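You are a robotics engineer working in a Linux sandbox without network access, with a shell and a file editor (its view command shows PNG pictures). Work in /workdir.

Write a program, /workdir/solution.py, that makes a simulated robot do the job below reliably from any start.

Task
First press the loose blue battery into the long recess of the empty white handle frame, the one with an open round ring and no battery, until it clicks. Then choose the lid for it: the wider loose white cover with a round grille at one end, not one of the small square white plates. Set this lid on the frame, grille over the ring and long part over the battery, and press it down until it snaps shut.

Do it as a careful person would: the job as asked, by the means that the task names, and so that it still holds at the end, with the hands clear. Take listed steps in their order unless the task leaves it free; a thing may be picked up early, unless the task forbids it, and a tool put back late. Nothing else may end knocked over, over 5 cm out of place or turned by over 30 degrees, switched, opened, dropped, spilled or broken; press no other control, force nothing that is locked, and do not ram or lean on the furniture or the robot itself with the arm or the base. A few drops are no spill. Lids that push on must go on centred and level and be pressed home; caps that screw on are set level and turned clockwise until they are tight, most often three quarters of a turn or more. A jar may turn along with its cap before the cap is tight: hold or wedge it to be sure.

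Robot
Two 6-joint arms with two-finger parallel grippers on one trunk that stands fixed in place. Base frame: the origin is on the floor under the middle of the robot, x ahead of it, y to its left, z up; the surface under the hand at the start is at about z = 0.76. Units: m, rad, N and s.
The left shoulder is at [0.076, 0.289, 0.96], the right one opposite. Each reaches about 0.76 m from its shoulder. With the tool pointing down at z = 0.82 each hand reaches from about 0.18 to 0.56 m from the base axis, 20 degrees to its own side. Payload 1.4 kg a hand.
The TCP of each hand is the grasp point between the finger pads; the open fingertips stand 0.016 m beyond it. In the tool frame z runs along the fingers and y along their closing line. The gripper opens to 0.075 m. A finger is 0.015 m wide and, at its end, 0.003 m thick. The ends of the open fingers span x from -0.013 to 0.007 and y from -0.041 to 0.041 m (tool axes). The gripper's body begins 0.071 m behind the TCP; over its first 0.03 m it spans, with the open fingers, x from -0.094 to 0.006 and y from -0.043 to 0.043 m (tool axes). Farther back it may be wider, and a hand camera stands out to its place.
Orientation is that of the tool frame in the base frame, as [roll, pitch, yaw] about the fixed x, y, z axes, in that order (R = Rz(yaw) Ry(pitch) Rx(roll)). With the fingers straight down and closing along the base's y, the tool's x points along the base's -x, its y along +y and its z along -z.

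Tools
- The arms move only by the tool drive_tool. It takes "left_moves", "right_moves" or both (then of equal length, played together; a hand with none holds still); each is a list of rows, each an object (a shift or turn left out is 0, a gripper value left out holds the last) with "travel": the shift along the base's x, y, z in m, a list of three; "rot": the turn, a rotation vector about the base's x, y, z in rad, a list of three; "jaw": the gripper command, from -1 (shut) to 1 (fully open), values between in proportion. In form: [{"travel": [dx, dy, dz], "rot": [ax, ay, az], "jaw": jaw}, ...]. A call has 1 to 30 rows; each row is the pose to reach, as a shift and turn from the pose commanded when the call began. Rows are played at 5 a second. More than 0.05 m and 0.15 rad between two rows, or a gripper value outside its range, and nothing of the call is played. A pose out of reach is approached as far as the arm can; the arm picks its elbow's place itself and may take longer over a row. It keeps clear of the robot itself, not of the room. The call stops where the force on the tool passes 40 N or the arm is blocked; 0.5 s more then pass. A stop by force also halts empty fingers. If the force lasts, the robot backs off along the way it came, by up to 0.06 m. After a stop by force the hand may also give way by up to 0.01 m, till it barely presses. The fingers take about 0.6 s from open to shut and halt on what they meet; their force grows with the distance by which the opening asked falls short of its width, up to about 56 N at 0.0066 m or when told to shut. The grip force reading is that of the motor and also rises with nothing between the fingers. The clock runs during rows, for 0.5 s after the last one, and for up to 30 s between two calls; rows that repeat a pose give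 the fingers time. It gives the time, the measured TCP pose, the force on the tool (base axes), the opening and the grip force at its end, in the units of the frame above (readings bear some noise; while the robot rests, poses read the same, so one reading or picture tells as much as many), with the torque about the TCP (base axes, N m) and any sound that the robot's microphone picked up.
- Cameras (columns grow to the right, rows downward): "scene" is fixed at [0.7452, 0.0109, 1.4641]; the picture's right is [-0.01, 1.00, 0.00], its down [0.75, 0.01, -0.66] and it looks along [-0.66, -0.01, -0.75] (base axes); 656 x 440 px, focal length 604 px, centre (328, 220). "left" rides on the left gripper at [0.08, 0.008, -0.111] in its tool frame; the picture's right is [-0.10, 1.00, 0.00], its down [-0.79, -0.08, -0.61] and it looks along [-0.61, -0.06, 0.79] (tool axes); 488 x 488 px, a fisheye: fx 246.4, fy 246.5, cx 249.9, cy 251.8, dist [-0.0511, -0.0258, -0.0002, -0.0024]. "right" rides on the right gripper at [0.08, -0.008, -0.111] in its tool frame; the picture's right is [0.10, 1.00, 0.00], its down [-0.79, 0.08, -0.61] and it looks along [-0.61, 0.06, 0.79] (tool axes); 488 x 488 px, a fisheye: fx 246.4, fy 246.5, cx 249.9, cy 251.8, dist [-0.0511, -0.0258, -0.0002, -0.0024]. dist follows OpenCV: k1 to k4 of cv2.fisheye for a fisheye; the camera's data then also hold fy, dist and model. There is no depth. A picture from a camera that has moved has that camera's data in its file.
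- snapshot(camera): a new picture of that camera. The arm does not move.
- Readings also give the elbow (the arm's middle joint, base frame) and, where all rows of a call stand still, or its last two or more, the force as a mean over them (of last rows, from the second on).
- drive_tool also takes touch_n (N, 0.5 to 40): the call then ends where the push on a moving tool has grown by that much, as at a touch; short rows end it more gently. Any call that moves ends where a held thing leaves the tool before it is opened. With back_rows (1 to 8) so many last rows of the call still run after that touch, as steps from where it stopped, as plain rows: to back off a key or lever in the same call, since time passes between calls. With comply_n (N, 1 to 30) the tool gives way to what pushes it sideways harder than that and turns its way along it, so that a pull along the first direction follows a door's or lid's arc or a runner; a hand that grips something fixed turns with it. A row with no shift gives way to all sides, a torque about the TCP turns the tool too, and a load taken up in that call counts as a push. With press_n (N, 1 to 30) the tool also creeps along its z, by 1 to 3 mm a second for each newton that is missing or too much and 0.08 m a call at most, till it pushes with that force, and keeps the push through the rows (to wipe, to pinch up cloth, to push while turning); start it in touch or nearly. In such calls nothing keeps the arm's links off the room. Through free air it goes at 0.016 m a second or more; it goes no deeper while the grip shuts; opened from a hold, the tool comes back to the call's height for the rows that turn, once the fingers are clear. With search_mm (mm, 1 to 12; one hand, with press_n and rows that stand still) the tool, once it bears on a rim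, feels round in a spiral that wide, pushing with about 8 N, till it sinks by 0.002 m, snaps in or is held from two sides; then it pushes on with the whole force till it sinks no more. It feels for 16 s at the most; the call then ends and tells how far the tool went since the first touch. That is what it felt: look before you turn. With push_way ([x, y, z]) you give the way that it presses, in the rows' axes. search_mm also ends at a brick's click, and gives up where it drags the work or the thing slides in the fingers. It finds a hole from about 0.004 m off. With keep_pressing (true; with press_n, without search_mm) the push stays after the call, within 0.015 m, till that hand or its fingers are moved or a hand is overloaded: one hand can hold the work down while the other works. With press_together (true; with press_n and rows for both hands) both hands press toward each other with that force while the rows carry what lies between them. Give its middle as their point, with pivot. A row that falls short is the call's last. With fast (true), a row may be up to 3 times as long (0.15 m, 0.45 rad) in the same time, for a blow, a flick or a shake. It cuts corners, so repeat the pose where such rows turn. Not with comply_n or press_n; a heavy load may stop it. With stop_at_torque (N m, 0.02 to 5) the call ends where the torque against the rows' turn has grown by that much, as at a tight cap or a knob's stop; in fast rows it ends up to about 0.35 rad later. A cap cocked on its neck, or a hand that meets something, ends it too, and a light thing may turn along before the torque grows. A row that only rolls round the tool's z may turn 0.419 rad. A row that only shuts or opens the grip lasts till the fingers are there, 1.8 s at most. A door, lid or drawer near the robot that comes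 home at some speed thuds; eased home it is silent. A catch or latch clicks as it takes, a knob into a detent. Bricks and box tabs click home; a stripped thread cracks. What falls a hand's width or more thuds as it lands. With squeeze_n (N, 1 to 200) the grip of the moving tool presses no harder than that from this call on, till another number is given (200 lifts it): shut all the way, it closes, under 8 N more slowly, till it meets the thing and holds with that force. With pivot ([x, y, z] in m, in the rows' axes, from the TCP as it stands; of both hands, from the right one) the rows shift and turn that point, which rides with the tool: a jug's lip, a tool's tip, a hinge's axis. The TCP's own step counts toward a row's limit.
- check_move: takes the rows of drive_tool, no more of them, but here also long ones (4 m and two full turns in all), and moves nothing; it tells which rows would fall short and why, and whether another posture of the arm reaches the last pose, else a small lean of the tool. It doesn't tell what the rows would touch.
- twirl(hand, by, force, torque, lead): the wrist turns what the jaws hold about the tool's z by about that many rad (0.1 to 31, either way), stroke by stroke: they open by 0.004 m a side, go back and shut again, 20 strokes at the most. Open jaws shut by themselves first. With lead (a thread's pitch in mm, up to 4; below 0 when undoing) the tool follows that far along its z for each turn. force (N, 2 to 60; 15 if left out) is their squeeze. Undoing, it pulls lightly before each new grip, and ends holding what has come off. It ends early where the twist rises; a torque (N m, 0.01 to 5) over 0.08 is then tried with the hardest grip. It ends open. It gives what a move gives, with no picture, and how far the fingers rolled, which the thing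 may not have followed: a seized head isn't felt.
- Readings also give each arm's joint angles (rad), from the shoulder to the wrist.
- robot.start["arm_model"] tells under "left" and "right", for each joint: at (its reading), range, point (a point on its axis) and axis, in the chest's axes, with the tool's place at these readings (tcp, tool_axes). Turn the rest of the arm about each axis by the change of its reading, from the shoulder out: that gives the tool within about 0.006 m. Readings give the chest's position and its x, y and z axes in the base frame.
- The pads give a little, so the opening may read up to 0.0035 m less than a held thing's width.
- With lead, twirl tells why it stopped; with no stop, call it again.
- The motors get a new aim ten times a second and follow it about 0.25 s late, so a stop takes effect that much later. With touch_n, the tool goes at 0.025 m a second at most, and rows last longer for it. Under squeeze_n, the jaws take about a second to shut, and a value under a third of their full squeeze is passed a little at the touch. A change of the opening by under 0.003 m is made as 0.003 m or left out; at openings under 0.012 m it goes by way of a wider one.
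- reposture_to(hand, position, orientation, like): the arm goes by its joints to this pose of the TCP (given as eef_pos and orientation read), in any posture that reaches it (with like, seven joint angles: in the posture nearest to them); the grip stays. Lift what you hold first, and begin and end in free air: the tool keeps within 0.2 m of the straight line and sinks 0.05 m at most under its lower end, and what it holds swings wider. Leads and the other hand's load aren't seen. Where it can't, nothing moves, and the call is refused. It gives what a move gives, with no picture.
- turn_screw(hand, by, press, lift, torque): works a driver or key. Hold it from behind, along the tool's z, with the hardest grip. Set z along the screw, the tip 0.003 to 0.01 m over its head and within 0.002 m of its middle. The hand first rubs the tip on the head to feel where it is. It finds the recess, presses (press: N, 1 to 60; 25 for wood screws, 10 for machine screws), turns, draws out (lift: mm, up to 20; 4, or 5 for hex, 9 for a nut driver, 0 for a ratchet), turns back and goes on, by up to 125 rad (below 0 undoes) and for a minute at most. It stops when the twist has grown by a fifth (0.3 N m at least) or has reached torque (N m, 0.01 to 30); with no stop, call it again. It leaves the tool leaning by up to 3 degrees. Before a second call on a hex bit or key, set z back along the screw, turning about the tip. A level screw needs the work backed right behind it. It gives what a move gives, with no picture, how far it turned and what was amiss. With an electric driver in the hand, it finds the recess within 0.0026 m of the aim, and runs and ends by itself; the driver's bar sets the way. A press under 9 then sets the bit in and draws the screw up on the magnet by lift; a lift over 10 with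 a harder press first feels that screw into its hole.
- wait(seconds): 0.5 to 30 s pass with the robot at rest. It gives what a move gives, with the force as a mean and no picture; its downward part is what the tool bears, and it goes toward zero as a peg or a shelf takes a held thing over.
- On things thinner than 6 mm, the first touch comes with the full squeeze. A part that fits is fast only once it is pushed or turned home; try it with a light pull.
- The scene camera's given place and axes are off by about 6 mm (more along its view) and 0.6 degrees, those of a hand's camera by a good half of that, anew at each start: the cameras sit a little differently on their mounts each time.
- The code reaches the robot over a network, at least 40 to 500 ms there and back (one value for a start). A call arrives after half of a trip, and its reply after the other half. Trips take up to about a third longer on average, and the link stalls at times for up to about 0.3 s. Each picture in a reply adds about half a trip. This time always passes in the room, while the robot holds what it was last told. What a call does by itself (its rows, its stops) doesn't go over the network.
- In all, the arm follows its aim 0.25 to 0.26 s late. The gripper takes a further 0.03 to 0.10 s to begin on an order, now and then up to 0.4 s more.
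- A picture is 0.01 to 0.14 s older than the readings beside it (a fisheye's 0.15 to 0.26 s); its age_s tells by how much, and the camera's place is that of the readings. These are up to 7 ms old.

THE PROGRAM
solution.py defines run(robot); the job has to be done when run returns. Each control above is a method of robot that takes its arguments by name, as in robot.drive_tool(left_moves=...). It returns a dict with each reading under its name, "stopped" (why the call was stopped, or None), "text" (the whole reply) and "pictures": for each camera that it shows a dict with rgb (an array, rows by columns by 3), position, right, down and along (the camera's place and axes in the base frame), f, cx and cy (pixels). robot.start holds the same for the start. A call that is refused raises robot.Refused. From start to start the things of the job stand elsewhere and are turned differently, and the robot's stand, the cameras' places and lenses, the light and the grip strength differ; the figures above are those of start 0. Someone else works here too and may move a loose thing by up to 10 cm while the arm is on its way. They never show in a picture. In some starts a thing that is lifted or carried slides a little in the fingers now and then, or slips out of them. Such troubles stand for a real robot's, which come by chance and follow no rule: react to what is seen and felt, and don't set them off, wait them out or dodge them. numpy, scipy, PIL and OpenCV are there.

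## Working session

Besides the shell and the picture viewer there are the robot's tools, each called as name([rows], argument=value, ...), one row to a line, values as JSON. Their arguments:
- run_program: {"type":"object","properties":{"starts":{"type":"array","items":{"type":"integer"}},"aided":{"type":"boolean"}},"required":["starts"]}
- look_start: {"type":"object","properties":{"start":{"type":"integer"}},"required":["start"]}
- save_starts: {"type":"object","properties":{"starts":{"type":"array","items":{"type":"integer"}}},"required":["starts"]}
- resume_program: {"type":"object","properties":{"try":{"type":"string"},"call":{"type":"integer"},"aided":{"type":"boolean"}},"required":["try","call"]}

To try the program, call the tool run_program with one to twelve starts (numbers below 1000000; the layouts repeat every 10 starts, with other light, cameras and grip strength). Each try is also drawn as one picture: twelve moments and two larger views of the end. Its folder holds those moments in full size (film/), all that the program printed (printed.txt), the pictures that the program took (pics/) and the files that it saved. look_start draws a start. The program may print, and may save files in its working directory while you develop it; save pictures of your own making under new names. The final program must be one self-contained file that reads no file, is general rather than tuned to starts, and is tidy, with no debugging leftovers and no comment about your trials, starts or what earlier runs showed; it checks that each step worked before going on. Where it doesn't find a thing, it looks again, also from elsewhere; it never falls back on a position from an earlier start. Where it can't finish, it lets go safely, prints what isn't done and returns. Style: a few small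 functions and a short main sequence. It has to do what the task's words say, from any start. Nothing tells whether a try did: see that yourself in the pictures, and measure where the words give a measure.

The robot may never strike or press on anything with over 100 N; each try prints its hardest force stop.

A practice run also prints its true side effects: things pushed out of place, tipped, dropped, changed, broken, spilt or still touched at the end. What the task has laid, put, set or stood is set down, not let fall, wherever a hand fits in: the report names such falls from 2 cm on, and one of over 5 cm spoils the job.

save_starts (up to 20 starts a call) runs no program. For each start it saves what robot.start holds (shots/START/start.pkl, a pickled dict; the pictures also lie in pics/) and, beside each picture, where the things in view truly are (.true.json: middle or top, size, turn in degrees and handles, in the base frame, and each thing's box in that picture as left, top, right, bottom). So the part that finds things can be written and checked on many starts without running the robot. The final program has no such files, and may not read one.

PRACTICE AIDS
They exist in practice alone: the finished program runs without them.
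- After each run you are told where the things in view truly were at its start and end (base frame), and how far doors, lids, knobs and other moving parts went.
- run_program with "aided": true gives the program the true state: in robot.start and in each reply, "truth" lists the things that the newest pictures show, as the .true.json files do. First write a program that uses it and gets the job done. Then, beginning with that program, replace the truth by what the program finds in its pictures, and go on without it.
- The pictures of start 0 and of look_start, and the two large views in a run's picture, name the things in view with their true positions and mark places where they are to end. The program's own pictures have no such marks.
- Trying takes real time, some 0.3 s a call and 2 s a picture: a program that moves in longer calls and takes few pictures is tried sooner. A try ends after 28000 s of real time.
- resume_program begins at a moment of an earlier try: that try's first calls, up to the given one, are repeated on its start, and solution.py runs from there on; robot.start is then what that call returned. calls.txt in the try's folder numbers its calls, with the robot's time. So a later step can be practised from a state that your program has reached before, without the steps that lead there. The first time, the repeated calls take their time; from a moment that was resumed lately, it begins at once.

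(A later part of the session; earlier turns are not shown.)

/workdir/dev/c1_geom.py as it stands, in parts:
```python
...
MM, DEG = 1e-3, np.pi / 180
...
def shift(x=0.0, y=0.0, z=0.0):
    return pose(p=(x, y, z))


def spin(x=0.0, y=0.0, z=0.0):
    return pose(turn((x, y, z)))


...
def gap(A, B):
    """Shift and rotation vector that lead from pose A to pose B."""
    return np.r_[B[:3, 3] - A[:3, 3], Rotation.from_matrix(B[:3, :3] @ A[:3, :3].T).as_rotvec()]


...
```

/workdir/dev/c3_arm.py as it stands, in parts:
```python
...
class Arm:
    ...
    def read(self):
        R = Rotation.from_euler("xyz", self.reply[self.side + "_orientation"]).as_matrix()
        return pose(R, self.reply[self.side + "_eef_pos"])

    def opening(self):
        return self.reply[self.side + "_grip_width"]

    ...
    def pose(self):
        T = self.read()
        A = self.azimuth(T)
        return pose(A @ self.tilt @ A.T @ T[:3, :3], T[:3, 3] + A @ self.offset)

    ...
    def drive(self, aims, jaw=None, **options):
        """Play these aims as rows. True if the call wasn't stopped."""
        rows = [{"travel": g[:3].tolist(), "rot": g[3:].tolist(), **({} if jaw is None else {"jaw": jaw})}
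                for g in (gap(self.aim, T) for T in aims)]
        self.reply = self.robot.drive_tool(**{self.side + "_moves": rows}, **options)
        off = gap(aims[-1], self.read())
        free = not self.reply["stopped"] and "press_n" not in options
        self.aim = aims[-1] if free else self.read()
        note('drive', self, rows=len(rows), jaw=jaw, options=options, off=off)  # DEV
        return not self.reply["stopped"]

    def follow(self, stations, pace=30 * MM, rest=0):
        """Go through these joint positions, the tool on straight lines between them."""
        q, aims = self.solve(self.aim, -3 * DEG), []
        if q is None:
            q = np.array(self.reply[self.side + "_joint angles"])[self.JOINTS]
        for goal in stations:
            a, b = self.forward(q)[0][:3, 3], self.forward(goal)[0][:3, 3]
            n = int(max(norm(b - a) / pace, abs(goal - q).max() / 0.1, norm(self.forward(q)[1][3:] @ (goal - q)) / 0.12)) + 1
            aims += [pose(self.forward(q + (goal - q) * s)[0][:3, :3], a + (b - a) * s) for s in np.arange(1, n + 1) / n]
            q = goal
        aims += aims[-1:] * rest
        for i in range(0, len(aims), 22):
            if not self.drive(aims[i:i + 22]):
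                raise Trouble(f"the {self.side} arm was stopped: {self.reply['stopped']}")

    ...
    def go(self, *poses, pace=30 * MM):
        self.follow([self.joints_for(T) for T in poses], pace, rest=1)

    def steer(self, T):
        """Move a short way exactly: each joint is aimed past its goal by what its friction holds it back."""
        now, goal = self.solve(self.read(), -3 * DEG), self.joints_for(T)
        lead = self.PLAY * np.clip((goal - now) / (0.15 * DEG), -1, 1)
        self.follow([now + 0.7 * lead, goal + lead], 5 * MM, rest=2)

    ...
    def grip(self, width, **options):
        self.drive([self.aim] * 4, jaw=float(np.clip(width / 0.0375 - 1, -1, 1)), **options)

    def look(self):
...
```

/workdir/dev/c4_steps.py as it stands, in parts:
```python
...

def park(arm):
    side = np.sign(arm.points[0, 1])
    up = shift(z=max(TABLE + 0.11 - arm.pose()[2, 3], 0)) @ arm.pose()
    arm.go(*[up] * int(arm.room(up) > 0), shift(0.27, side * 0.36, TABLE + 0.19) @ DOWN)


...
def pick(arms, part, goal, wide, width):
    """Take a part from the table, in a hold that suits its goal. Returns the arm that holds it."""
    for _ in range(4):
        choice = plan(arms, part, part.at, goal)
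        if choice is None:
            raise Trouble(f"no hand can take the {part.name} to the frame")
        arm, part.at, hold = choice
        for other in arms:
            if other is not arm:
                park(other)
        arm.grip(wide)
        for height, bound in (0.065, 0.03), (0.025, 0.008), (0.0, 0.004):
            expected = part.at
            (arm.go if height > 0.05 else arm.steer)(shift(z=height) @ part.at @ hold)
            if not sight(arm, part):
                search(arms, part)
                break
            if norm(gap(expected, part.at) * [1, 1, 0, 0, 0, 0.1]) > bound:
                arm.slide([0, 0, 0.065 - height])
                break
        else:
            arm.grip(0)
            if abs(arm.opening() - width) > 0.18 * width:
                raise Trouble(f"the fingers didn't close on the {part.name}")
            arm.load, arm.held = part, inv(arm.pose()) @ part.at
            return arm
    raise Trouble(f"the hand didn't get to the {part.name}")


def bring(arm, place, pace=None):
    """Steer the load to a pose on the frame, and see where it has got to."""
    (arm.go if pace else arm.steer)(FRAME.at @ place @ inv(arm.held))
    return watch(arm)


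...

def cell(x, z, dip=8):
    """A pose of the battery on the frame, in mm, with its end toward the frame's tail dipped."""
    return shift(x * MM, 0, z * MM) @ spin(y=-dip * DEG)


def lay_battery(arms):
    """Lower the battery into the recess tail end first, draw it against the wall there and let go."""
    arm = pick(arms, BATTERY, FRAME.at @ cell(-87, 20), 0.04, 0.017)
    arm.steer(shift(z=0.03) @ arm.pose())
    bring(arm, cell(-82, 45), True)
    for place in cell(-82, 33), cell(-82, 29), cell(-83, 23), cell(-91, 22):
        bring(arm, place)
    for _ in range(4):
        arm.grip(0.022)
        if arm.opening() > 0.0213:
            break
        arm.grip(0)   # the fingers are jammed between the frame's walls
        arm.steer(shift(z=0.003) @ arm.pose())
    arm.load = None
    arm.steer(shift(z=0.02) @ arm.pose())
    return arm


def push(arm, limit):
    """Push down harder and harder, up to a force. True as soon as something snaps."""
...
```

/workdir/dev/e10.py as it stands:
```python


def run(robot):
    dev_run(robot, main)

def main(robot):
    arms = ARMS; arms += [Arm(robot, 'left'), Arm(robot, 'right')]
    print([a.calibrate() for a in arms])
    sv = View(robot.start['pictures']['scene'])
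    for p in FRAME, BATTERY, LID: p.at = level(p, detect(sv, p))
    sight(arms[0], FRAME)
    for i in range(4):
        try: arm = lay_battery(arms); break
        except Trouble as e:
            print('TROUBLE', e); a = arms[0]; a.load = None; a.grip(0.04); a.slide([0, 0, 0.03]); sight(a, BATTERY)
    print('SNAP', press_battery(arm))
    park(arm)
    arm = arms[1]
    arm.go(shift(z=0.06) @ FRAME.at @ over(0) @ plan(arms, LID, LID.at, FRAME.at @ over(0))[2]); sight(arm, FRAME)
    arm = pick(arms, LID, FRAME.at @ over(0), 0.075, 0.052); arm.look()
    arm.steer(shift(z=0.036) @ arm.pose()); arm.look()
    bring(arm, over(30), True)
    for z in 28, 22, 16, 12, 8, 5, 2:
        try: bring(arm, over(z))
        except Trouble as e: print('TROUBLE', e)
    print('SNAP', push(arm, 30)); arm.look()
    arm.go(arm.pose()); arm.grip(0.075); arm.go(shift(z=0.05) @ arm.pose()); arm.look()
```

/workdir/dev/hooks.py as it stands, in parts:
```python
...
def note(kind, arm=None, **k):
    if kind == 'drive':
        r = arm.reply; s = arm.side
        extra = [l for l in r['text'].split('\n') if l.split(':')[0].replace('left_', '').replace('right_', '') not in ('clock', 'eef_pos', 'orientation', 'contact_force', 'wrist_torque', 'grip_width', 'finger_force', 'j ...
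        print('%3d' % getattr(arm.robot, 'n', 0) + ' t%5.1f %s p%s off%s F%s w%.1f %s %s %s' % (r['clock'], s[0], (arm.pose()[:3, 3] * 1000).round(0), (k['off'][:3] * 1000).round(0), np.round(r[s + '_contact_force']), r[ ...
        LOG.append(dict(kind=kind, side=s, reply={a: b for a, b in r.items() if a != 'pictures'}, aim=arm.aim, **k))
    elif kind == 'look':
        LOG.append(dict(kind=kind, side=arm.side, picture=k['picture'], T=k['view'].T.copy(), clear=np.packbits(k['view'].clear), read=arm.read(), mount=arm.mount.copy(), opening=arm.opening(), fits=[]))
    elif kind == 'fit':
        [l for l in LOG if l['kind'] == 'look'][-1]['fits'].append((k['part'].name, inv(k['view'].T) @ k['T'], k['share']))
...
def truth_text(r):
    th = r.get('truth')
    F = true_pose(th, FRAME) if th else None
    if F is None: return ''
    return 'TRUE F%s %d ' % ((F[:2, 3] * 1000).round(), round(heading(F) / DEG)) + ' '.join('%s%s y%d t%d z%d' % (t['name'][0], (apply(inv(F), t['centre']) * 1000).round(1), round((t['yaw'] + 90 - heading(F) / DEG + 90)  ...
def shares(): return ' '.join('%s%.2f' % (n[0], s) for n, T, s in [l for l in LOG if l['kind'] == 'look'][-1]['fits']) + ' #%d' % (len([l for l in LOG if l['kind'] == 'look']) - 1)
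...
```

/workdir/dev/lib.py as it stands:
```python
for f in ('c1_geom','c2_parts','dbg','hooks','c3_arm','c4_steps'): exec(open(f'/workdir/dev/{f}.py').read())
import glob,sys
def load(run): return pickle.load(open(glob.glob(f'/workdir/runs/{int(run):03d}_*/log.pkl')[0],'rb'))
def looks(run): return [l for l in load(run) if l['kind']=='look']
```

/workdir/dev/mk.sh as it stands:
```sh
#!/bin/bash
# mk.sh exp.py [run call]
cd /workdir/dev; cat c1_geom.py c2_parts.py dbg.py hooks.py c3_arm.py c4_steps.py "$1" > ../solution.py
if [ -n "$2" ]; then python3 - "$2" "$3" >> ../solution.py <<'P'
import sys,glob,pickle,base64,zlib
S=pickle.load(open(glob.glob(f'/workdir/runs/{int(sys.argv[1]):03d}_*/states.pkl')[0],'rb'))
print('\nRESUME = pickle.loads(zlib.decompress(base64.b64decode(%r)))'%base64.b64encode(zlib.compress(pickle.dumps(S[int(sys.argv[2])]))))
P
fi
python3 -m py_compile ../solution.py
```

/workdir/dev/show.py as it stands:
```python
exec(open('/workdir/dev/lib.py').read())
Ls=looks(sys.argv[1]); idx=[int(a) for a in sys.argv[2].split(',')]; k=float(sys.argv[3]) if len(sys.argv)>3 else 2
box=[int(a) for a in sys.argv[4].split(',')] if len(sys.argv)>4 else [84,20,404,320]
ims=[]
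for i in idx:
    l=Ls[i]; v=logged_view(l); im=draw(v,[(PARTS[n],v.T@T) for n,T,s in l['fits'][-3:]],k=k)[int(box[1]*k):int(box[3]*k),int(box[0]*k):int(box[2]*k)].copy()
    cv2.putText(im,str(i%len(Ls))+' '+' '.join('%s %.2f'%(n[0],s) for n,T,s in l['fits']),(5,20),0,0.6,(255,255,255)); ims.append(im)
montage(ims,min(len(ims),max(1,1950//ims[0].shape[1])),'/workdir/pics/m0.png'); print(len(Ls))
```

```bash
cd /workdir; python3 - <<'E'
s=open('dev/c3_arm.py').read()
a=s.index("        off = gap(aims[-1], self.read())"); b=s.index("    def follow(")
s=s[:a]+'''        off = gap(aims[-1], self.read())  # DEV
        self.stop = self.reply["stopped"] or ("out of reach" if "out of reach" in self.reply["text"] else None)
        self.aim = self.read() if self.stop or "press_n" in options else aims[-1]
        note('drive', self, rows=len(rows), jaw=jaw, options=options, off=off)  # DEV
        if self.stop == "out of reach":   # the aim is left somewhere on the way: set it to where the hand is
            self.reply = self.robot.reposture_to(hand=self.side, position=self.reply[self.side + "_eef_pos"],
                                                 orientation=self.reply[self.side + "_orientation"],
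                                                 like=self.reply[self.side + "_joint angles"])
        return not self.stop

'''+s[b:]
s=s.replace('''arm was stopped: {self.reply['stopped']}")''','''arm was stopped: {self.stop}")''')
open('dev/c3_arm.py','w').write(s)
s=open('dev/c4_steps.py').read()
s=s.replace('''            arm.grip(0)
            if abs(arm.opening()''','''            arm.grip(width + 0.004)
            arm.grip(width - 0.007)
            if abs(arm.opening()''')
open('dev/c4_steps.py','w').write(s)
s=open('dev/e10.py').read()
s=s.replace("0.075, 0.052)","0.075, 0.059)")
s=s.replace('''    print('SNAP', push(arm, 30)); arm.look()
    arm.go(arm.pose()); arm.grip(0.075); arm.go(shift(z=0.05) @ arm.pose()); arm.look()''','''    print('SNAP', push(arm, 20)); arm.look()
    arm.steer(arm.pose()); arm.grip(0.075); arm.go(shift(z=0.05) @ arm.pose()); arm.look()''')
open('dev/e10.py','w').write(s)
s=open('dev/hooks.py').read()
s=s.replace("return 'TRUE F%s %d '","return 'F%s %d '").replace("extra or ''","str(extra)[:60] if extra else ''")
open('dev/hooks.py','w').write(s)
E
bash dev/mk.sh e10.py
```

```text
(no output)
```

run_program(starts=[13], aided=true)

```text
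start 13: the program ran to its end; ended at 124 s after 92 calls; force stops 0; side effects: none; picture: runs/018_start13/film.png
truly, at the start (base frame, m): handle frame middle [0.369, 0.003, 0.771], turned 90.0 degrees; rear shell middle [0.387, -0.2, 0.779], turned 90.0 degrees; battery cell middle [0.335, 0.17, 0.769], turned 90.0 degrees; screw tray middle [0.619, 0.028, 0.773], turned 94.0 degrees; screw tray middle [0.638, 0.115, 0.773], turned 96.0 degrees; driver bit middle [0.623, 0.315, 0.778], turned to 0.0 degrees (shut 0.0, open 360.0); vane wheel middle [0.438, 0.47, 0.783], turned to 0.0 degrees (shut 0.0, open 360.0); fan rotor middle [0.588, -0.422, 0.793], turned to 0.0 degrees (shut 0.0, open 360.0); motor housing middle [0.588, -0.422, 0.773], turned -135.0 degrees
truly, at the end (base frame, m): handle frame middle [0.379, 0.004, 0.771], turned 89.0 degrees; rear shell middle [0.387, 0.004, 0.793], turned 89.0 degrees; battery cell middle [0.414, 0.003, 0.777], turned 89.0 degrees; screw tray middle [0.619, 0.028, 0.773], turned 94.0 degrees; screw tray middle [0.638, 0.115, 0.773], turned 96.0 degrees; air speed tester middle [0.497, 0.508, 0.778], turned 90.0 degrees; driver bit middle [0.623, 0.315, 0.778], turned to 0.0 degrees (shut 0.0, open 360.0)
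truly, parts that move: driver bit turns from 0 (shut) to 360 (open) degrees: 0 at the start, 0 to 0 on the way, 0 at the end; vane wheel turns from 0 (shut) to 360 (open) degrees: 0 at the start, 0 to 0 on the way, 0 at the end; fan rotor turns from 0 (shut) to 360 (open) degrees: 0 at the start, 0 to 0 on the way, 0 at the end; driver lever turns from 0 (shut) to 7 (open) degrees: -0 at the start, -0 to -0 on the way, -0 at the end; fan button slides from 0 (shut) to 1 (open) mm: -0 at the start, -0 to -0 on the way, -0 at the end; fan rotor turns from 0 (shut) to 360 (open) degrees: 0 at the start, 0 to 0 on the way, 0 at the end; fan rotor turns from 0 (shut) to 360 (open) degrees: 0 at the start, 0 to 0 on the way, 0 at the end
5   1.1  33. ] y0 t1 z8 b[-86.5   0.4  17. ] y1 t12 z2
     see frame l0.96 f0.75 #25 fix [  -0.0    0.0   -1.1 mm |   0.1   0.1  -0.0 deg] moved [2.  0.4] 0.1
     rel [   2.3    0.9   24.8 mm |  -0.9  -0.1   0.1 deg] hand [   2.6    2.7   34.3 mm |   1.9   0.6 -87.0 deg]
 76 t105.0 r p[316.  13. 818.] off[-1.  1.  9.] F[-3. -4.  2.] w58.7   F[322.   5.] 179 r[-49.5   2.   33. ] y0 t2 z7 b[-86.5   0.4  17. ] y1 t12 z2
     see frame l0.94 f0.71 #26 fix [  -0.0   -0.0   -2.2 mm |  -0.0   0.1   0.0 deg] moved [0.4 1.8] -0.1
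     rel [   1.8    1.2   25.5 mm |   0.7   0.6  -0.3 deg] hand [   2.2    3.9   35.1 mm |   1.6  -0.5 -86.7 deg]
 78 t107.5 r p[317.  13. 820.] off[ 0.  1. 15.] F[1. 2. 7.] w58.7   F[322.   5.] 179 r[-50.5   2.   33. ] y0 t2 z7 b[-86.5   0.4  17. ] y1 t12 z2
     see frame l0.96 f0.74 #27 fix [  -0.0   -0.0   -4.3 mm |  -0.0   0.1   0.0 deg] moved [3.9 0.9] 0.2
     rel [   4.3    2.1   28.8 mm |  -0.8   0.9  -0.6 deg] hand [   2.0    3.7   35.6 mm |   2.8   0.4 -86.4 deg]
 80 t109.5 r p[318.  13. 823.] off[ 1.  2. 20.] F[1. 3. 9.] w58.7   F[323.   5.] 179 r[-50.5   1.   33. ] y0 t2 z6 b[-86.5   0.4  17. ] y1 t11 z2
 81 t110.8 r p[319.  13. 823.] off[ 2.  2. 26.] F[-1.  2. 10.] w58.7   F[323.   5.] 179 r[-51.5   1.   33. ] y0 t2 z6 b[-86.5   0.4  17. ] y1 t11 z2
 82 t112.2 r p[320.  13. 822.] off[ 3.  2. 31.] F[-3. -2. 12.] w58.7   F[324.   5.] 179 r[-51.5   1.   33. ] y0 t3 z5 b[-86.5   0.4  17. ] y1 t11 z2
 83 t113.6 r p[321.  13. 821.] off[ 4.  2. 36.] F[-3.  0. 14.] w58.7   F[325.   5.] 179 r[-52.5   1.   33. ] y0 t3 z4 b[-86.5   0.4  17. ] y1 t11 z2
 84 t115.0 r p[321.  14. 820.] off[ 4.  3. 41.] F[-3. -0. 16.] w58.7   F[325.   5.] 179 r[-53.5  -0.   32. ] y0 t4 z3 b[-86.5   0.4  17. ] y0 t11 z2
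 85 t116.4 r p[323.  14. 819.] off[ 6.  3. 46.] F[-4. -2. 18.] w58.7   F[326.   5.] 179 r[-54.5  -0.1  32. ] y0 t4 z2 b[-86.5   0.4  17. ] y0 t11 z2
 86 t117.8 r p[324.  15. 818.] off[ 7.  3. 51.] F[-5. -0. 20.] w58.7   F[327.   5.] 179 r[-54.5  -0.1  32. ] y0 t5 z2 b[-86.5   0.4  17. ] y0 t11 z2
SNAP False
 88 t121.3 r p[325.  15. 822.] off[2. 0. 4.] F[2. 4. 3.] w58.7   F[328.   5.] 179 r[-54.5  -1.1  33. ] y0 t5 z2 b[-86.5   0.4  18. ] y0 t11 z2
 89 t122.9 r p[325.  14. 821.] off[ 2. -1.  3.] F[-0.  1.  1.] w74.5   F[328.   5.] 179 r[-60.5  -1.2  34. ] y0 t6 z2 b[-86.5   0.4  17. ] y0 t12 z2
 90 t124.1 r p[325.  11. 866.] off[-0. -3. -5.] F[-0.  1. -2.] w74.5   F[328.   5.] 179 r[-59.5  -0.1  33. ] y0 t5 z2 b[-86.5   0.4  17. ] y0 t12 z2
```

```bash
cd /workdir; cut -c1-175 runs/018*/printed.txt | sed -n 1,62p | grep -v "see frame"; python3 dev/show.py 18 7,8,9,10,11,12,13,14 1.5
```

```text
[True, False]
   plan left room 25 [   3.2   -0.0   11.1 mm |  25.1  -0.0 178.2 deg]
  4 t  6.8 r p[ 272. -362.  950.] off[ 2. -2. -0.] F[2. 0. 2.] w74.9   F[318.   3.] 180 
  5 t  8.4 l p[315. 115. 996.] off[ 0.  0. -0.] F[-1.  0. -0.] w40.0   F[318.   3.] 180 
  6 t 11.2 l p[335. 186. 846.] off[ 2. -1.  1.] F[ 1. -1.  1.] w40.0   F[318.   3.] 180 
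     see battery b0.63 #3 fix [   0.0    0.0   -7.6 mm |   0.0   0.1   0.0 deg] moved [  4.2 -16.7] 176.1
  8 t 12.7 l p[335. 186. 854.] off[ 2. -1.  1.] F[ 1. -0.  1.] w40.0   F[318.   3.] 180 
   plan left room 25 [   3.2   -0.0   11.1 mm |  25.1  -0.0 178.2 deg]
  9 t 15.1 r p[ 271. -361.  950.] off[ 1. -1. -0.] F[2. 0. 1.] w74.9   F[318.   3.] 180 
 10 t 16.5 l p[334. 186. 853.] off[ 2. -1.  1.] F[ 1. -1.  1.] w40.0   F[318.   3.] 180 
 11 t 17.4 l p[334. 173. 843.] off[-2.  2. -2.] F[-4.  2. -0.] w40.0   F[318.   3.] 180 
     see battery b1.00 #4 fix [   0.0    0.0    0.7 mm |   0.0   0.1   0.0 deg] moved [ 0.8 -1.6] -0.2
 13 t 20.6 l p[336. 168. 804.] off[ 3. -1.  3.] F[0. 1. 2.] w40.0   F[318.   3.] 180 
     see battery b0.98 #5 fix [   0.0    0.0    3.2 mm |   0.0   0.1   0.0 deg] moved [-2.  -0.2] -0.1
 15 t 22.9 l p[335. 171. 781.] off[ 2. -1.  5.] F[-2.  1.  3.] w40.0   F[318.   3.] 180 
     see battery b0.99 #6 fix [   0.0    0.0    0.8 mm |  -0.0  -0.0  -0.0 deg] moved [-0.6  0.6] 0.1
 17 t 24.6 l p[335. 171. 780.] off[ 3. -0.  5.] F[-1.  0.  4.] w20.9   F[318.   3.] 180 
 18 t 26.2 l p[336. 171. 780.] off[ 3. -1.  5.] F[ 1. -0.  3.] w17.3   F[318.   3.] 180 
 19 t 29.2 l p[335. 172. 809.] off[-3.  2. -5.] F[ 0.  0. -3.] w17.3   F[318.   3.] 180 
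 20 t 32.0 l p[386.  -3. 816.] off[ 0.  4. -0.] F[-7.  8. -0.] w17.3   F[318.   3.] 180 b[-67.5   3.   43. ] y0 t7 z30
     rel [ -67.6    2.7   41.4 mm |   0.2  -6.2   0.1 deg] hand [   2.7    0.1   11.1 mm | -24.5  -0.9 -178.1 deg]
 22 t 34.6 l p[399.   0. 802.] off[-1.  0.  1.] F[-5.  4.  1.] w17.3   F[318.   3.] 180 b[-79.5   2.   32. ] y0 t9 z18
     rel [ -79.0    2.2   31.6 mm |  -0.8  -6.6  -0.1 deg] hand [   2.9    0.1   11.3 mm | -24.5  -0.9 -177.8 deg]
 24 t 36.6 l p[399.   3. 799.] off[-2. -0.  3.] F[-3.  2. -0.] w16.9   F[318.   3.] 180 b[-81.5  -2.   26. ] y1 t11 z11
     rel [ -79.7   -1.4   26.3 mm |  -0.4  -9.3   0.8 deg] hand [   2.3    0.1   12.5 mm |  25.8   0.8 178.1 deg]
 26 t 38.4 l p[401.   2. 793.] off[-3.  1. -7.] F[ 4. -4. -1.] w16.9   F[318.   3.] 180 b[-82.5  -2.   19. ] y0 t10 z4
     rel [ -81.6   -1.3   18.3 mm |  -0.8  -9.5  -0.1 deg] hand [   2.1    0.1   12.3 mm |  26.0   0.8 178.1 deg]
 28 t 40.4 l p[409.   2. 792.] off[-7.  2. -9.] F[-2.  1. -3.] w16.9   F[321.   5.] 179 b[-86.5   0.4  21. ] y1 t10 z6
     rel [ -85.1    0.1   18.7 mm |   0.0  -9.4   1.2 deg] hand [   2.0    0.1   11.9 mm |  27.8   0.8 177.6 deg]
 30 t 42.4 l p[410.   1. 792.] off[-5.  2. -8.] F[-1.  0. -1.] w22.0   F[322.   5.] 179 b[-86.5   0.4  18. ] y1 t11 z2
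 31 t 44.8 l p[408.   2. 809.] off[ -4.   2. -10.] F[-0. -0. -2.] w22.0   F[322.   5.] 179 b[-86.5   0.4  18. ] y1 t11 z2
 32 t 46.4 l p[408.   2. 809.] off[-4.  3. -9.] F[-0. -0. -2.] w0.0   F[322.   5.] 179 b[-86.5   0.4  18. ] y1 t11 z2
 33 t 48.2 l p[410.   3. 811.] off[-2. -1.  3.] F[-6.  3. -0.] w0.0   F[322.   5.] 179 b[-86.5   0.4  18. ] y1 t11 z2
 35 t 50.1 l p[410.   2. 807.] off[-2. -1.  5.] F[-4.  4.  1.] w0.0   F[322.   5.] 179 b[-86.5   0.4  18. ] y1 t11 z2
 37 t 52.0 l p[410.   1. 806.] off[ 1. -3. 14.] F[ 4. -4.  6.] w0.0   F[322.   5.] 179 b[-86.5   0.4  17. ] y1 t12 z2
 38 t 53.4 l p[410.   1. 805.] off[ 1. -3. 20.] F[ 4. -3.  8.] w0.0   F[322.   5.] 179 b[-86.5   0.4  17. ] y1 t12 z2
 39 t 54.8 l p[410.   1. 805.] off[ 1. -3. 25.] F[-3.  2.  9.] w0.0   F[322.   5.] 179 b[-86.5   0.4  17. ] y1 t12 z2
 40 t 56.2 l p[410.   1. 805.] off[ 1. -3. 31.] F[-2.  2. 11.] w0.0   F[322.   5.] 179 b[-86.5   0.4  17. ] y1 t12 z2
 41 t 57.6 l p[410.   1. 804.] off[ 1. -3. 37.] F[ 1. -1. 13.] w0.0   F[322.   5.] 179 b[-86.5   0.4  17. ] y1 t12 z2
 42 t 59.0 l p[410.   1. 804.] off[ 1. -3. 42.] F[-2.  2. 14.] w0.0   F[322.   5.] 179 b[-86.5   0.4  17. ] y1 t12 z2
 43 t 60.4 l p[410.   1. 804.] off[ 0. -3. 48.] F[-2.  2. 18.] w0.0   F[322.   5.] 179 b[-86.5   0.4  17. ] y1 t12 z2
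 44 t 61.7 l p[410.   1. 803.] off[ 0. -3. 54.] F[-4.  3. 18.] w0.0   F[322.   5.] 179 b[-86.5   0.4  17. ] y1 t12 z2
 45 t 63.1 l p[410.   0. 803.] off[ 0. -3. 59.] F[-5.  4. 20.] w0.0   F[322.   5.] 179 b[-86.5   0.4  17. ] y1 t12 z2
 46 t 64.5 l p[410.   0. 803.] off[ 0. -3. 65.] F[-3.  3. 23.] w0.0   F[322.   5.] 179 b[-86.5   0.4  17. ] y1 t12 z2
 47 t 66.1 l p[404.   3. 833.] off[ -5.   2. -10.] F[ 2. -1. -2.] w0.0   F[322.   5.] 179 b[-86.5   0.4  17. ] y1 t12 z2
SNAP False
 48 t 69.9 l p[271. 362. 949.] off[ 1.  2. -1.] F[3. 1. 1.] w0.0   F[322.   5.] 179 b[-86.5   0.4  17. ] y1 t12 z2
   plan right room 24 [   0.0    0.0   35.0 mm |   0.0   0.0 -90.0 deg]
 49 t 73.8 r p[324.  14. 869.] off[-0.  2.  1.] F[-4. -5. -0.] w74.9   F[322.   5.] 179 b[-86.5   0.4  17. ] y1 t12 z2
   plan right room 25 [   0.0    0.0   35.0 mm |   0.0   0.0 -90.0 deg]
 51 t 75.7 l p[269. 361. 950.] off[-1.  1. -0.] F[ 0. -0. -2.] w0.0   F[322.   5.] 179 b[-86.5   0.4  17. ] y1 t12 z2
 52 t 77.1 r p[325.  19. 865.] off[-0.  2.  0.] F[-3. -5. -2.] w74.9   F[322.   5.] 179 b[-86.5   0.4  17. ] y1 t12 z2
 53 t 79.3 r p[ 349. -193.  870.] off[ 0. -1. -2.] F[ 4.  2. -0.] w74.9   F[322.   5.] 179 b[-86.5   0.4  17. ] y1 t12 z2
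30
```

View /workdir/pics/m0.png

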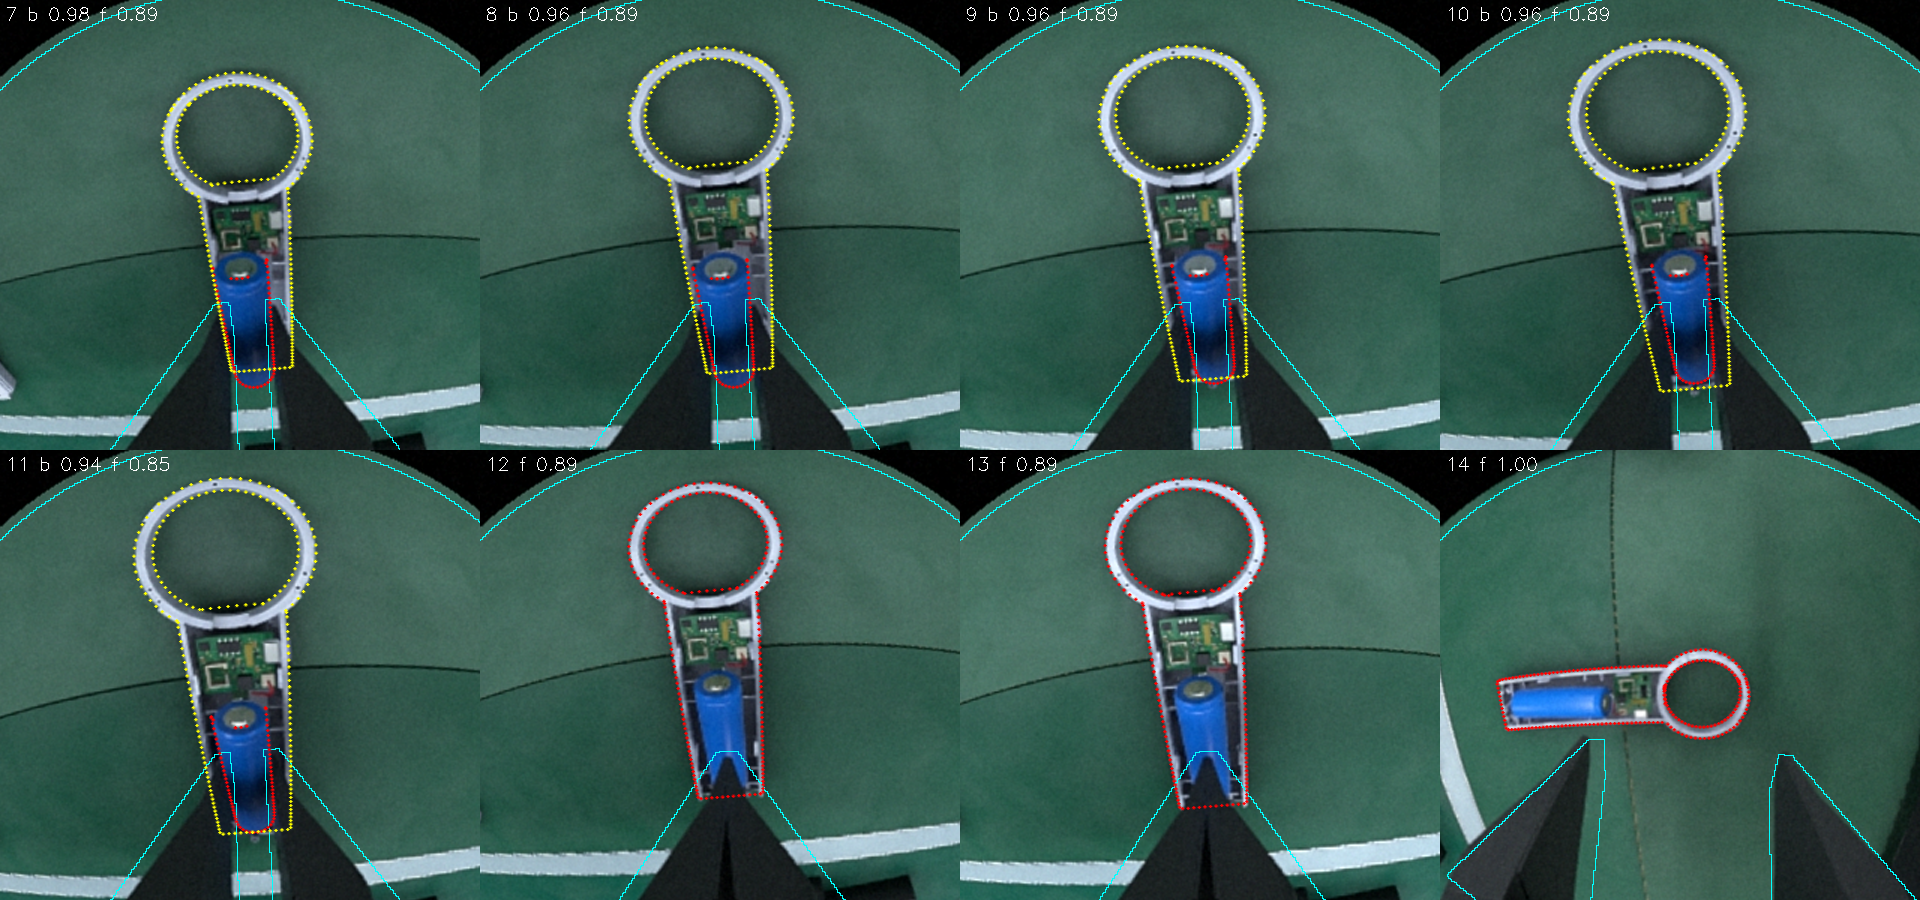

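```bash
cd /workdir; python3 - <<'E'
s=open('dev/c4_steps.py').read()
s=s.replace('def cell(x, z, dip=8):','def cell(x, z, dip=4):').replace("toward the frame's tail dipped","toward the ring dipped").replace("spin(y=-dip * DEG)","spin(y=dip * DEG)")
s=s.replace("bring(arm, cell(-82, 45), True)","bring(arm, cell(-90, 45), True)")
s=s.replace("cell(-82, 33), cell(-82, 29), cell(-83, 23), cell(-91, 22):","cell(-90.5, 35), cell(-90.5, 30), cell(-90.5, 22), cell(-83, 21.5):")
s=s.replace('''            arm.grip(width + 0.004)
            arm.grip(width - 0.007)
''','''            if not part.blue:
                arm.grip(width + 0.004)
            arm.grip(width - 0.008)
''')
open('dev/c4_steps.py','w').write(s)
s=open('dev/e10.py').read()
a=s.index("    park(arm)\n")
open('dev/e12.py','w').write(s[:a])
E
bash dev/mk.sh e12.py; cat > dev/rep.sh <<'E'
#!/bin/bash
# rep.sh run from to
for d in /workdir/runs/$(printf %03d $1)_*; do echo == $d; grep -v "see frame\|plan " $d/printed.txt | sed -n "${2:-1},${3:-999}p" | sed 's/ hand \[.*//; s/\[ \+/[/g; s/ \+/ /g; s/\. / /g; s/\.\]/]/g' | cut -c1-170; done
E
chmod +x dev/rep.sh
```

```text
(no output)
```

run_program(starts=[13,14,10], aided=true)

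```text
start 13: the program ran to its end; ended at 63 s after 47 calls; force stops 0; side effects: none; picture: runs/019_start13/film.png
truly, at the start (base frame, m): handle frame middle [0.369, 0.003, 0.771], turned 90.0 degrees; rear shell middle [0.387, -0.2, 0.779], turned 90.0 degrees; battery cell middle [0.335, 0.17, 0.769], turned 90.0 degrees; screw tray middle [0.619, 0.028, 0.773], turned 94.0 degrees; screw tray middle [0.638, 0.115, 0.773], turned 96.0 degrees; driver bit middle [0.623, 0.315, 0.778], turned to 0.0 degrees (shut 0.0, open 360.0); vane wheel middle [0.438, 0.47, 0.783], turned to 0.0 degrees (shut 0.0, open 360.0); fan rotor middle [0.588, -0.422, 0.793], turned to 0.0 degrees (shut 0.0, open 360.0); motor housing middle [0.588, -0.422, 0.773], turned -135.0 degrees
truly, at the end (base frame, m): handle frame middle [0.37, 0.003, 0.771], turned 90.0 degrees; battery cell middle [0.405, 0.003, 0.778], turned 92.0 degrees; rear shell middle [0.387, -0.2, 0.779], turned 90.0 degrees; screw tray middle [0.619, 0.028, 0.773], turned 94.0 degrees; screw tray middle [0.638, 0.115, 0.773], turned 96.0 degrees; motor lead middle [0.555, -0.392, 0.775]; fan rotor middle [0.588, -0.422, 0.793], turned to 0.0 degrees (shut 0.0, open 360.0); motor housing middle [0.588, -0.422, 0.773], turned -135.0 degrees; driver bit middle [0.623, 0.315, 0.778], turned to 0.0 degrees (shut 0.0, open 360.0); cooling plate middle [0.669, -0.451, 0.762], turned 82.0 degrees
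truly, parts that move: driver bit turns from 0 (shut) to 360 (open) degrees: 0 at the start, 0 to 0 on the way, 0 at the end; vane wheel turns from 0 (shut) to 360 (open) degrees: 0 at the start, 0 to 0 on the way, 0 at the end; fan rotor turns from 0 (shut) to 360 (open) degrees: 0 at the start, 0 to 0 on the way, 0 at the end; driver lever turns from 0 (shut) to 7 (open) degrees: -0 at the start, -0 to -0 on the way, -0 at the end; fan button slides from 0 (shut) to 1 (open) mm: -0 at the start, -0 to -0 on the way, -0 at the end; fan rotor turns from 0 (shut) to 360 (open) degrees: 0 at the start, 0 to 0 on the way, 0 at the end; fan rotor turns from 0 (shut) to 360 (open) degrees: 0 at the start, 0 to 0 on the way, 0 at the end
 hand [   0.3   -0.1   11.5 mm | -11.4   0.4 -179.4 deg]
 27 t 37.8 l p[406.   1. 793.] off[ 3.  0. -4.] F[ 5. -3.  0.] w16.9   F[318.   3.] 180 b[-87.5  -2.   21. ] y0 t5 z9
     see frame b0.99 f0.87 #11 fix [   0.0    0.0   -0.1 mm |   0.1  -0.0   0.0 deg] moved [-1.4 -1.6] -0.3
     rel [ -87.9   -1.3   21.7 mm |   0.2   4.7   0.5 deg] hand [   0.4   -0.1   11.6 mm | -11.5   0.4 -179.6 deg]
 29 t 39.8 l p[405.   2. 793.] off[ 2.  1. -4.] F[ 5. -4. -0.] w22.0   F[318.   3.] 180 b[-86.5  -1.   18. ] y1 t12 z3
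 30 t 42.0 l p[406.   3. 810.] off[ -2.   3. -10.] F[ 0. -1. -2.] w22.0   F[318.   3.] 180 b[-86.5  -1.   18. ] y1 t11 z3
 31 t 43.6 l p[406.   3. 810.] off[ -1.   3. -10.] F[-1.  0. -2.] w0.0   F[318.   3.] 180 b[-86.5  -1.   18. ] y1 t11 z3
 32 t 45.4 l p[406.   1. 811.] off[2. 2. 3.] F[-4.  4.  0.] w0.0   F[318.   3.] 180 b[-86.5  -1.   18. ] y1 t11 z3
     see frame f0.92 #12 fix [   0.0   -0.1   -0.0 mm |  -0.5  -0.1  -0.0 deg] moved [0.4 0.5] 0.1
 34 t 47.2 l p[407.   0. 806.] off[ 1. -1.  1.] F[ 3. -2.  1.] w0.0   F[318.   3.] 180 b[-86.5  -1.   18. ] y1 t11 z3
     see frame f0.90 #13 fix [   0.0    0.0   -0.3 mm |   0.0  -0.1   0.0 deg] moved [0.5 0.5] 0.1
 36 t 48.9 l p[407.   1. 805.] off[ 2. -3. 13.] F[ 2. -2.  5.] w0.0   F[318.   3.] 180 b[-86.5  -1.   17. ] y2 t11 z2
 37 t 50.3 l p[407.   0. 805.] off[ 2. -4. 19.] F[ 2. -2.  8.] w0.0   F[318.   3.] 180 b[-86.5  -1.   17. ] y2 t11 z2
 38 t 51.7 l p[407.   0. 804.] off[ 2. -4. 25.] F[ 1. -1. 10.] w0.0   F[318.   3.] 180 b[-86.5  -1.   17. ] y2 t11 z2
 39 t 53.1 l p[407.   1. 804.] off[ 2. -3. 31.] F[ 2. -1. 12.] w0.0   F[318.   3.] 180 b[-86.5  -1.   17. ] y2 t11 z2
 40 t 54.5 l p[407.   1. 804.] off[ 2. -3. 36.] F[-1.  1. 14.] w0.0   F[318.   3.] 180 b[-86.5  -1.   17. ] y2 t12 z2
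 41 t 55.8 l p[407.   0. 803.] off[ 2. -4. 42.] F[ 0.  0. 15.] w0.0   F[318.   3.] 180 b[-86.5  -0.   17. ] y2 t12 z2
 42 t 57.2 l p[407.  -0. 803.] off[ 2. -4. 47.] F[-2.  1. 17.] w0.0   F[318.   3.] 180 b[-86.5  -0.   17. ] y2 t12 z2
 43 t 58.6 l p[407.  -0. 803.] off[ 2. -4. 53.] F[-1.  1. 20.] w0.0   F[318.   3.] 180 b[-86.5  -0.   17. ] y2 t12 z2
 44 t 60.0 l p[407.  -1. 803.] off[ 2. -4. 59.] F[-5.  3. 22.] w0.0   F[318.   3.] 180 b[-86.5  -0.   17. ] y2 t12 z2
 45 t 61.4 l p[407.  -1. 802.] off[ 2. -4. 65.] F[-6.  4. 25.] w0.0   F[318.   3.] 180 b[-86.5  -0.   17. ] y2 t12 z2
 46 t 63.0 l p[402.   4. 834.] off[-5.  4. -8.] F[ 0. -0. -1.] w0.0   F[318.   3.] 180 b[-86.5  -0.   18. ] y2 t12 z2
SNAP False

start 14: the program ran to its end; ended at 66 s after 40 calls; force stops 0; side effects: none; picture: runs/019_start14/film.png
truly, at the start (base frame, m): handle frame middle [0.255, 0.049, 0.771], turned 83.0 degrees; battery cell middle [0.335, 0.17, 0.769], turned 90.0 degrees; rear shell middle [0.387, -0.2, 0.779], turned 90.0 degrees; screw tray middle [0.619, 0.028, 0.773], turned 94.0 degrees; screw tray middle [0.638, 0.115, 0.773], turned 96.0 degrees; vane wheel middle [0.438, 0.47, 0.783], turned to 0.0 degrees (shut 0.0, open 360.0); motor lead middle [0.555, -0.392, 0.775]
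truly, at the end (base frame, m): handle frame middle [0.256, 0.052, 0.771], turned 85.0 degrees; battery cell middle [0.291, 0.049, 0.774], turned 87.0 degrees; rear shell middle [0.387, -0.2, 0.779], turned 90.0 degrees; screw tray middle [0.619, 0.028, 0.773], turned 94.0 degrees; motor lead middle [0.555, -0.392, 0.775]; screw tray middle [0.638, 0.115, 0.773], turned 96.0 degrees; fan rotor middle [0.588, -0.422, 0.793], turned to 0.0 degrees (shut 0.0, open 360.0); motor housing middle [0.588, -0.422, 0.773], turned -135.0 degrees; driver bit middle [0.623, 0.315, 0.778], turned to 0.0 degrees (shut 0.0, open 360.0)
truly, parts that move: vane wheel turns from 0 (shut) to 360 (open) degrees: 0 at the start, 0 to 0 on the way, 0 at the end; fan rotor turns from 0 (shut) to 360 (open) degrees: 0 at the start, 0 to 0 on the way, 0 at the end; fan button slides from 0 (shut) to 1 (open) mm: -0 at the start, -0 to -0 on the way, -0 at the end; driver bit turns from 0 (shut) to 360 (open) degrees: 0 at the start, 0 to 0 on the way, 0 at the end
g]
 20 t 35.1 l p[291.  39. 793.] off[ 0. -2.  5.] F[ 1. -1.  4.] w17.3   F[204.  55.] 173 b[-87.7  -0.4  23. ] y-1 t3 z12
     see frame b1.03 f0.81 #9 fix [   0.1    0.1   -0.1 mm |   0.8  -0.4   0.0 deg] moved [0.1 0.4] 0.0
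     rel [ -87.9   -1.0   22.7 mm |   0.1   2.5  -0.2 deg] hand [   1.3   -0.2   10.2 mm |  12.1  -0.6 179.1 deg]
 22 t 38.1 l p[290.  37. 793.] off[ 3. -0. -2.] F[ 3. -2. -0.] w17.3   F[204.  55.] 173 b[-86.7  -0.3  22. ] y0 t4 z10
     see frame b0.96 f0.79 #10 fix [  -0.0    0.0    0.6 mm |   0.3   0.0  -0.0 deg] moved [-0.5 -1.1] -0.3
     rel [ -86.5   -0.5   22.4 mm |   0.5   4.4   0.2 deg] hand [   0.9   -0.2    9.9 mm |  12.3  -0.6 179.5 deg]
 24 t 41.3 l p[289.  38. 791.] off[ 2.  0. -3.] F[ 3. -2. -1.] w22.3   F[204.  55.] 173 b[-86.7  -0.3  18. ] y0 t5 z6
 25 t 43.8 l p[289.  39. 810.] off[-2.  3. -6.] F[ 0.  0. -2.] w22.3   F[204.  55.] 173 b[-86.7  -0.3  18. ] y0 t5 z6
 26 t 45.6 l p[290.  38. 812.] off[-1.  2. -4.] F[ 2. -2. -1.] w0.0   F[204.  55.] 173 b[-86.7  -0.3  18. ] y0 t5 z6
 27 t 47.5 l p[291.  38. 811.] off[-0.  0.  1.] F[-2.  3. -0.] w0.0   F[204.  55.] 173 b[-86.7  -0.3  18. ] y0 t5 z6
     see frame f0.88 #11 fix [   0.0   -0.0    0.0 mm |  -0.1  -0.3  -0.0 deg] moved [1.  0.8] 0.5
 29 t 50.1 l p[293.  38. 805.] off[ 1. -4.  5.] F[-0. -2.  4.] w0.0   F[204.  55.] 173 b[-86.7  -0.3  18. ] y0 t5 z6
     see frame f0.88 #12 fix [  -0.0   -0.0   -0.3 mm |  -0.2   0.1   0.0 deg] moved [0.4 0.2] 0.1
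 31 t 52.8 l p[292.  36. 804.] off[ 1. -5. 11.] F[-0. -0.  6.] w0.0   F[204.  55.] 173 b[-86.7  -0.3  17. ] y0 t12 z4
 32 t 54.5 l p[294.  30. 796.] off[  3. -11.   9.] F[-0. -1.  4.] w0.0   F[205.  55.] 174 b[-85.7   0.4  15. ] y1 t49 z0
 33 t 56.2 l p[293.  31. 789.] off[  2. -10.   8.] F[-0. -1.  3.] w0.0   F[205.  56.] 175 b[-85.6   0.   14. ] y2 t55 z0
 34 t 57.8 l p[293.  31. 789.] off[  2. -10.  13.] F[-2.  0.  8.] w0.0   F[205.  56.] 175 b[-86.6  -0.1  14. ] y2 t55 z0
 35 t 59.5 l p[293.  31. 788.] off[  2. -10.  19.] F[-2.  1. 12.] w0.0   F[205.  56.] 175 b[-86.6  -0.1  14. ] y2 t55 z0
 36 t 61.1 l p[293.  31. 788.] off[  2. -11.  24.] F[-3.  0. 15.] w0.0   F[205.  56.] 175 b[-86.6  -0.1  14. ] y2 t56 z0
 37 t 62.8 l p[293.  31. 787.] off[  2. -11.  30.] F[-1.  0. 17.] w0.0  ["left hand out of reach, approached as far as the arm can:  F[205.  55.] 176 b[-86.6   0.6  14. ] y1 t56 z0
 39 t 65.3 l p[291.  31. 824.] off[-1.  1. -5.] F[ 3. -1. -2.] w0.0   F[205.  56.] 175 b[-86.6  -0.1  14. ] y2 t55 z0
SNAP False

start 10: the program ran to its end; ended at 66 s after 41 calls; force stops 0; side effects: none; picture: runs/019_start10/film.png
truly, at the start (base frame, m): handle frame middle [0.338, -0.043, 0.771], turned -103.0 degrees; rear shell middle [0.387, -0.2, 0.779], turned 90.0 degrees; battery cell middle [0.335, 0.17, 0.769], turned 90.0 degrees; screw tray middle [0.619, 0.028, 0.773], turned 94.0 degrees; screw tray middle [0.638, 0.115, 0.773], turned 96.0 degrees; driver bit middle [0.623, 0.315, 0.778], turned to 0.0 degrees (shut 0.0, open 360.0); vane wheel middle [0.438, 0.47, 0.783], turned to 0.0 degrees (shut 0.0, open 360.0); fan rotor middle [0.588, -0.422, 0.793], turned to 0.0 degrees (shut 0.0, open 360.0); motor housing middle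 [0.588, -0.422, 0.773], turned -135.0 degrees
truly, at the end (base frame, m): handle frame middle [0.338, -0.043, 0.771], turned -103.0 degrees; battery cell middle [0.304, -0.035, 0.777], turned 80.0 degrees; rear shell middle [0.387, -0.2, 0.779], turned 90.0 degrees; screw tray middle [0.619, 0.028, 0.773], turned 94.0 degrees; fan rotor middle [0.588, -0.422, 0.793], turned to 0.0 degrees (shut 0.0, open 360.0); screw tray middle [0.638, 0.115, 0.773], turned 96.0 degrees; motor housing middle [0.588, -0.422, 0.773], turned -135.0 degrees
truly, parts that move: driver bit turns from 0 (shut) to 360 (open) degrees: 0 at the start, 0 to 0 on the way, 0 at the end; vane wheel turns from 0 (shut) to 360 (open) degrees: 0 at the start, 0 to 0 on the way, 0 at the end; fan rotor turns from 0 (shut) to 360 (open) degrees: 0 at the start, 0 to 0 on the way, 0 at the end; fan rotor turns from 0 (shut) to 360 (open) degrees: 0 at the start, 0 to 0 on the way, 0 at the end; fan rotor turns from 0 (shut) to 360 (open) degrees: 0 at the start, 0 to 0 on the way, 0 at the end
 -0.1    0.0 mm |  -0.5  -0.3  -0.0 deg] moved [ 0.6 -0.4] 0.2
     rel [ -90.0    0.3   28.2 mm |   0.4   4.4   0.2 deg] hand [  -2.0    0.0   10.8 mm |  -0.0  -7.2   0.0 deg]
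 22 t 37.1 l p[299. -56. 798.] off[-5.  2. 10.] F[-2.  2.  4.] w17.2   F[388. -55.] -13 b[-89.1  -1.5  28. ] y0 t4 z17
     see frame b1.00 f0.81 #10 fix [  -0.0   -0.0   -0.9 mm |  -0.0   0.3   0.0 deg] moved [2.4 2. ] 0.2
     rel [ -89.2   -0.9   27.5 mm |   0.3   4.4  -0.2 deg] hand [  -2.3   -0.0   11.2 mm |  -0.0  -7.0  -0.2 deg]
 24 t 39.5 l p[300. -57. 794.] off[-4.  1.  5.] F[-3.  3.  2.] w22.1   F[388. -55.] -13 b[-86.4   0.1  19. ] y3 t12 z3
 25 t 42.3 l p[299. -56. 814.] off[-3.  3. -7.] F[ 2. -0. -1.] w22.1   F[388. -55.] -13 b[-86.4   0.1  19. ] y3 t12 z3
 26 t 44.1 l p[299. -57. 815.] off[-2.  2. -6.] F[ 1. -2. -2.] w0.0   F[388. -55.] -13 b[-86.4   0.1  19. ] y3 t12 z3
 27 t 46.1 l p[304. -56. 812.] off[-2. -1.  4.] F[-3.  3.  2.] w0.0   F[388. -55.] -13 b[-86.4   0.1  19. ] y3 t12 z3
     see frame f0.91 #11 fix [   0.0   -0.0    1.2 mm |  -0.0  -0.3   0.0 deg] moved [0.6 0.2] -0.1
 29 t 48.5 l p[305. -57. 806.] off[ 1. -4.  7.] F[ 0. -1.  2.] w0.0   F[388. -55.] -13 b[-86.4   0.1  18. ] y3 t12 z3
     see frame f0.92 #12 fix [   0.0   -0.0   -0.2 mm |  -0.1  -0.1  -0.0 deg] moved [-0.1 -0.8] -0.1
 31 t 51.0 l p[305. -57. 806.] off[ 1. -3. 14.] F[ 1. -1.  4.] w0.0   F[388. -55.] -13 b[-86.4   0.1  18. ] y3 t11 z2
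 32 t 52.5 l p[305. -58. 805.] off[ 1. -3. 19.] F[ 1. -1.  7.] w0.0   F[388. -55.] -13 b[-86.4   0.1  17. ] y3 t12 z2
 33 t 54.1 l p[305. -58. 804.] off[ 1. -3. 24.] F[ 2. -2. 10.] w0.0   F[388. -55.] -13 b[-86.4   0.1  17. ] y3 t12 z2
 34 t 55.8 l p[304. -58. 804.] off[ 1. -4. 30.] F[ 2. -3. 13.] w0.0   F[388. -55.] -13 b[-86.4   0.1  17. ] y3 t12 z2
 35 t 57.4 l p[304. -58. 804.] off[ 1. -4. 36.] F[ 1. -1. 14.] w0.0   F[388. -55.] -13 b[-86.4   0.1  17. ] y3 t12 z2
 36 t 59.0 l p[304. -58. 803.] off[ 1. -4. 41.] F[ 1. -1. 17.] w0.0   F[388. -55.] -13 b[-86.4   0.1  17. ] y3 t12 z2
 37 t 60.6 l p[304. -58. 803.] off[ 1. -4. 47.] F[ 1.  0. 20.] w0.0   F[388. -55.] -13 b[-86.4   0.1  17. ] y3 t12 z2
 38 t 62.2 l p[304. -58. 802.] off[ 1. -4. 52.] F[ 0.  2. 21.] w0.0   F[388. -55.] -13 b[-86.4   0.1  17. ] y3 t12 z2
 39 t 63.8 l p[304. -58. 802.] off[ 1. -4. 58.] F[-0.  2. 23.] w0.0   F[388. -55.] -13 b[-86.4   0.1  17. ] y3 t12 z2
 40 t 65.6 l p[301. -54. 833.] off[-3.  4. -9.] F[-0.  2. -2.] w0.0   F[388. -55.] -13 b[-86.4   0.1  17. ] y3 t12 z2
SNAP False
```

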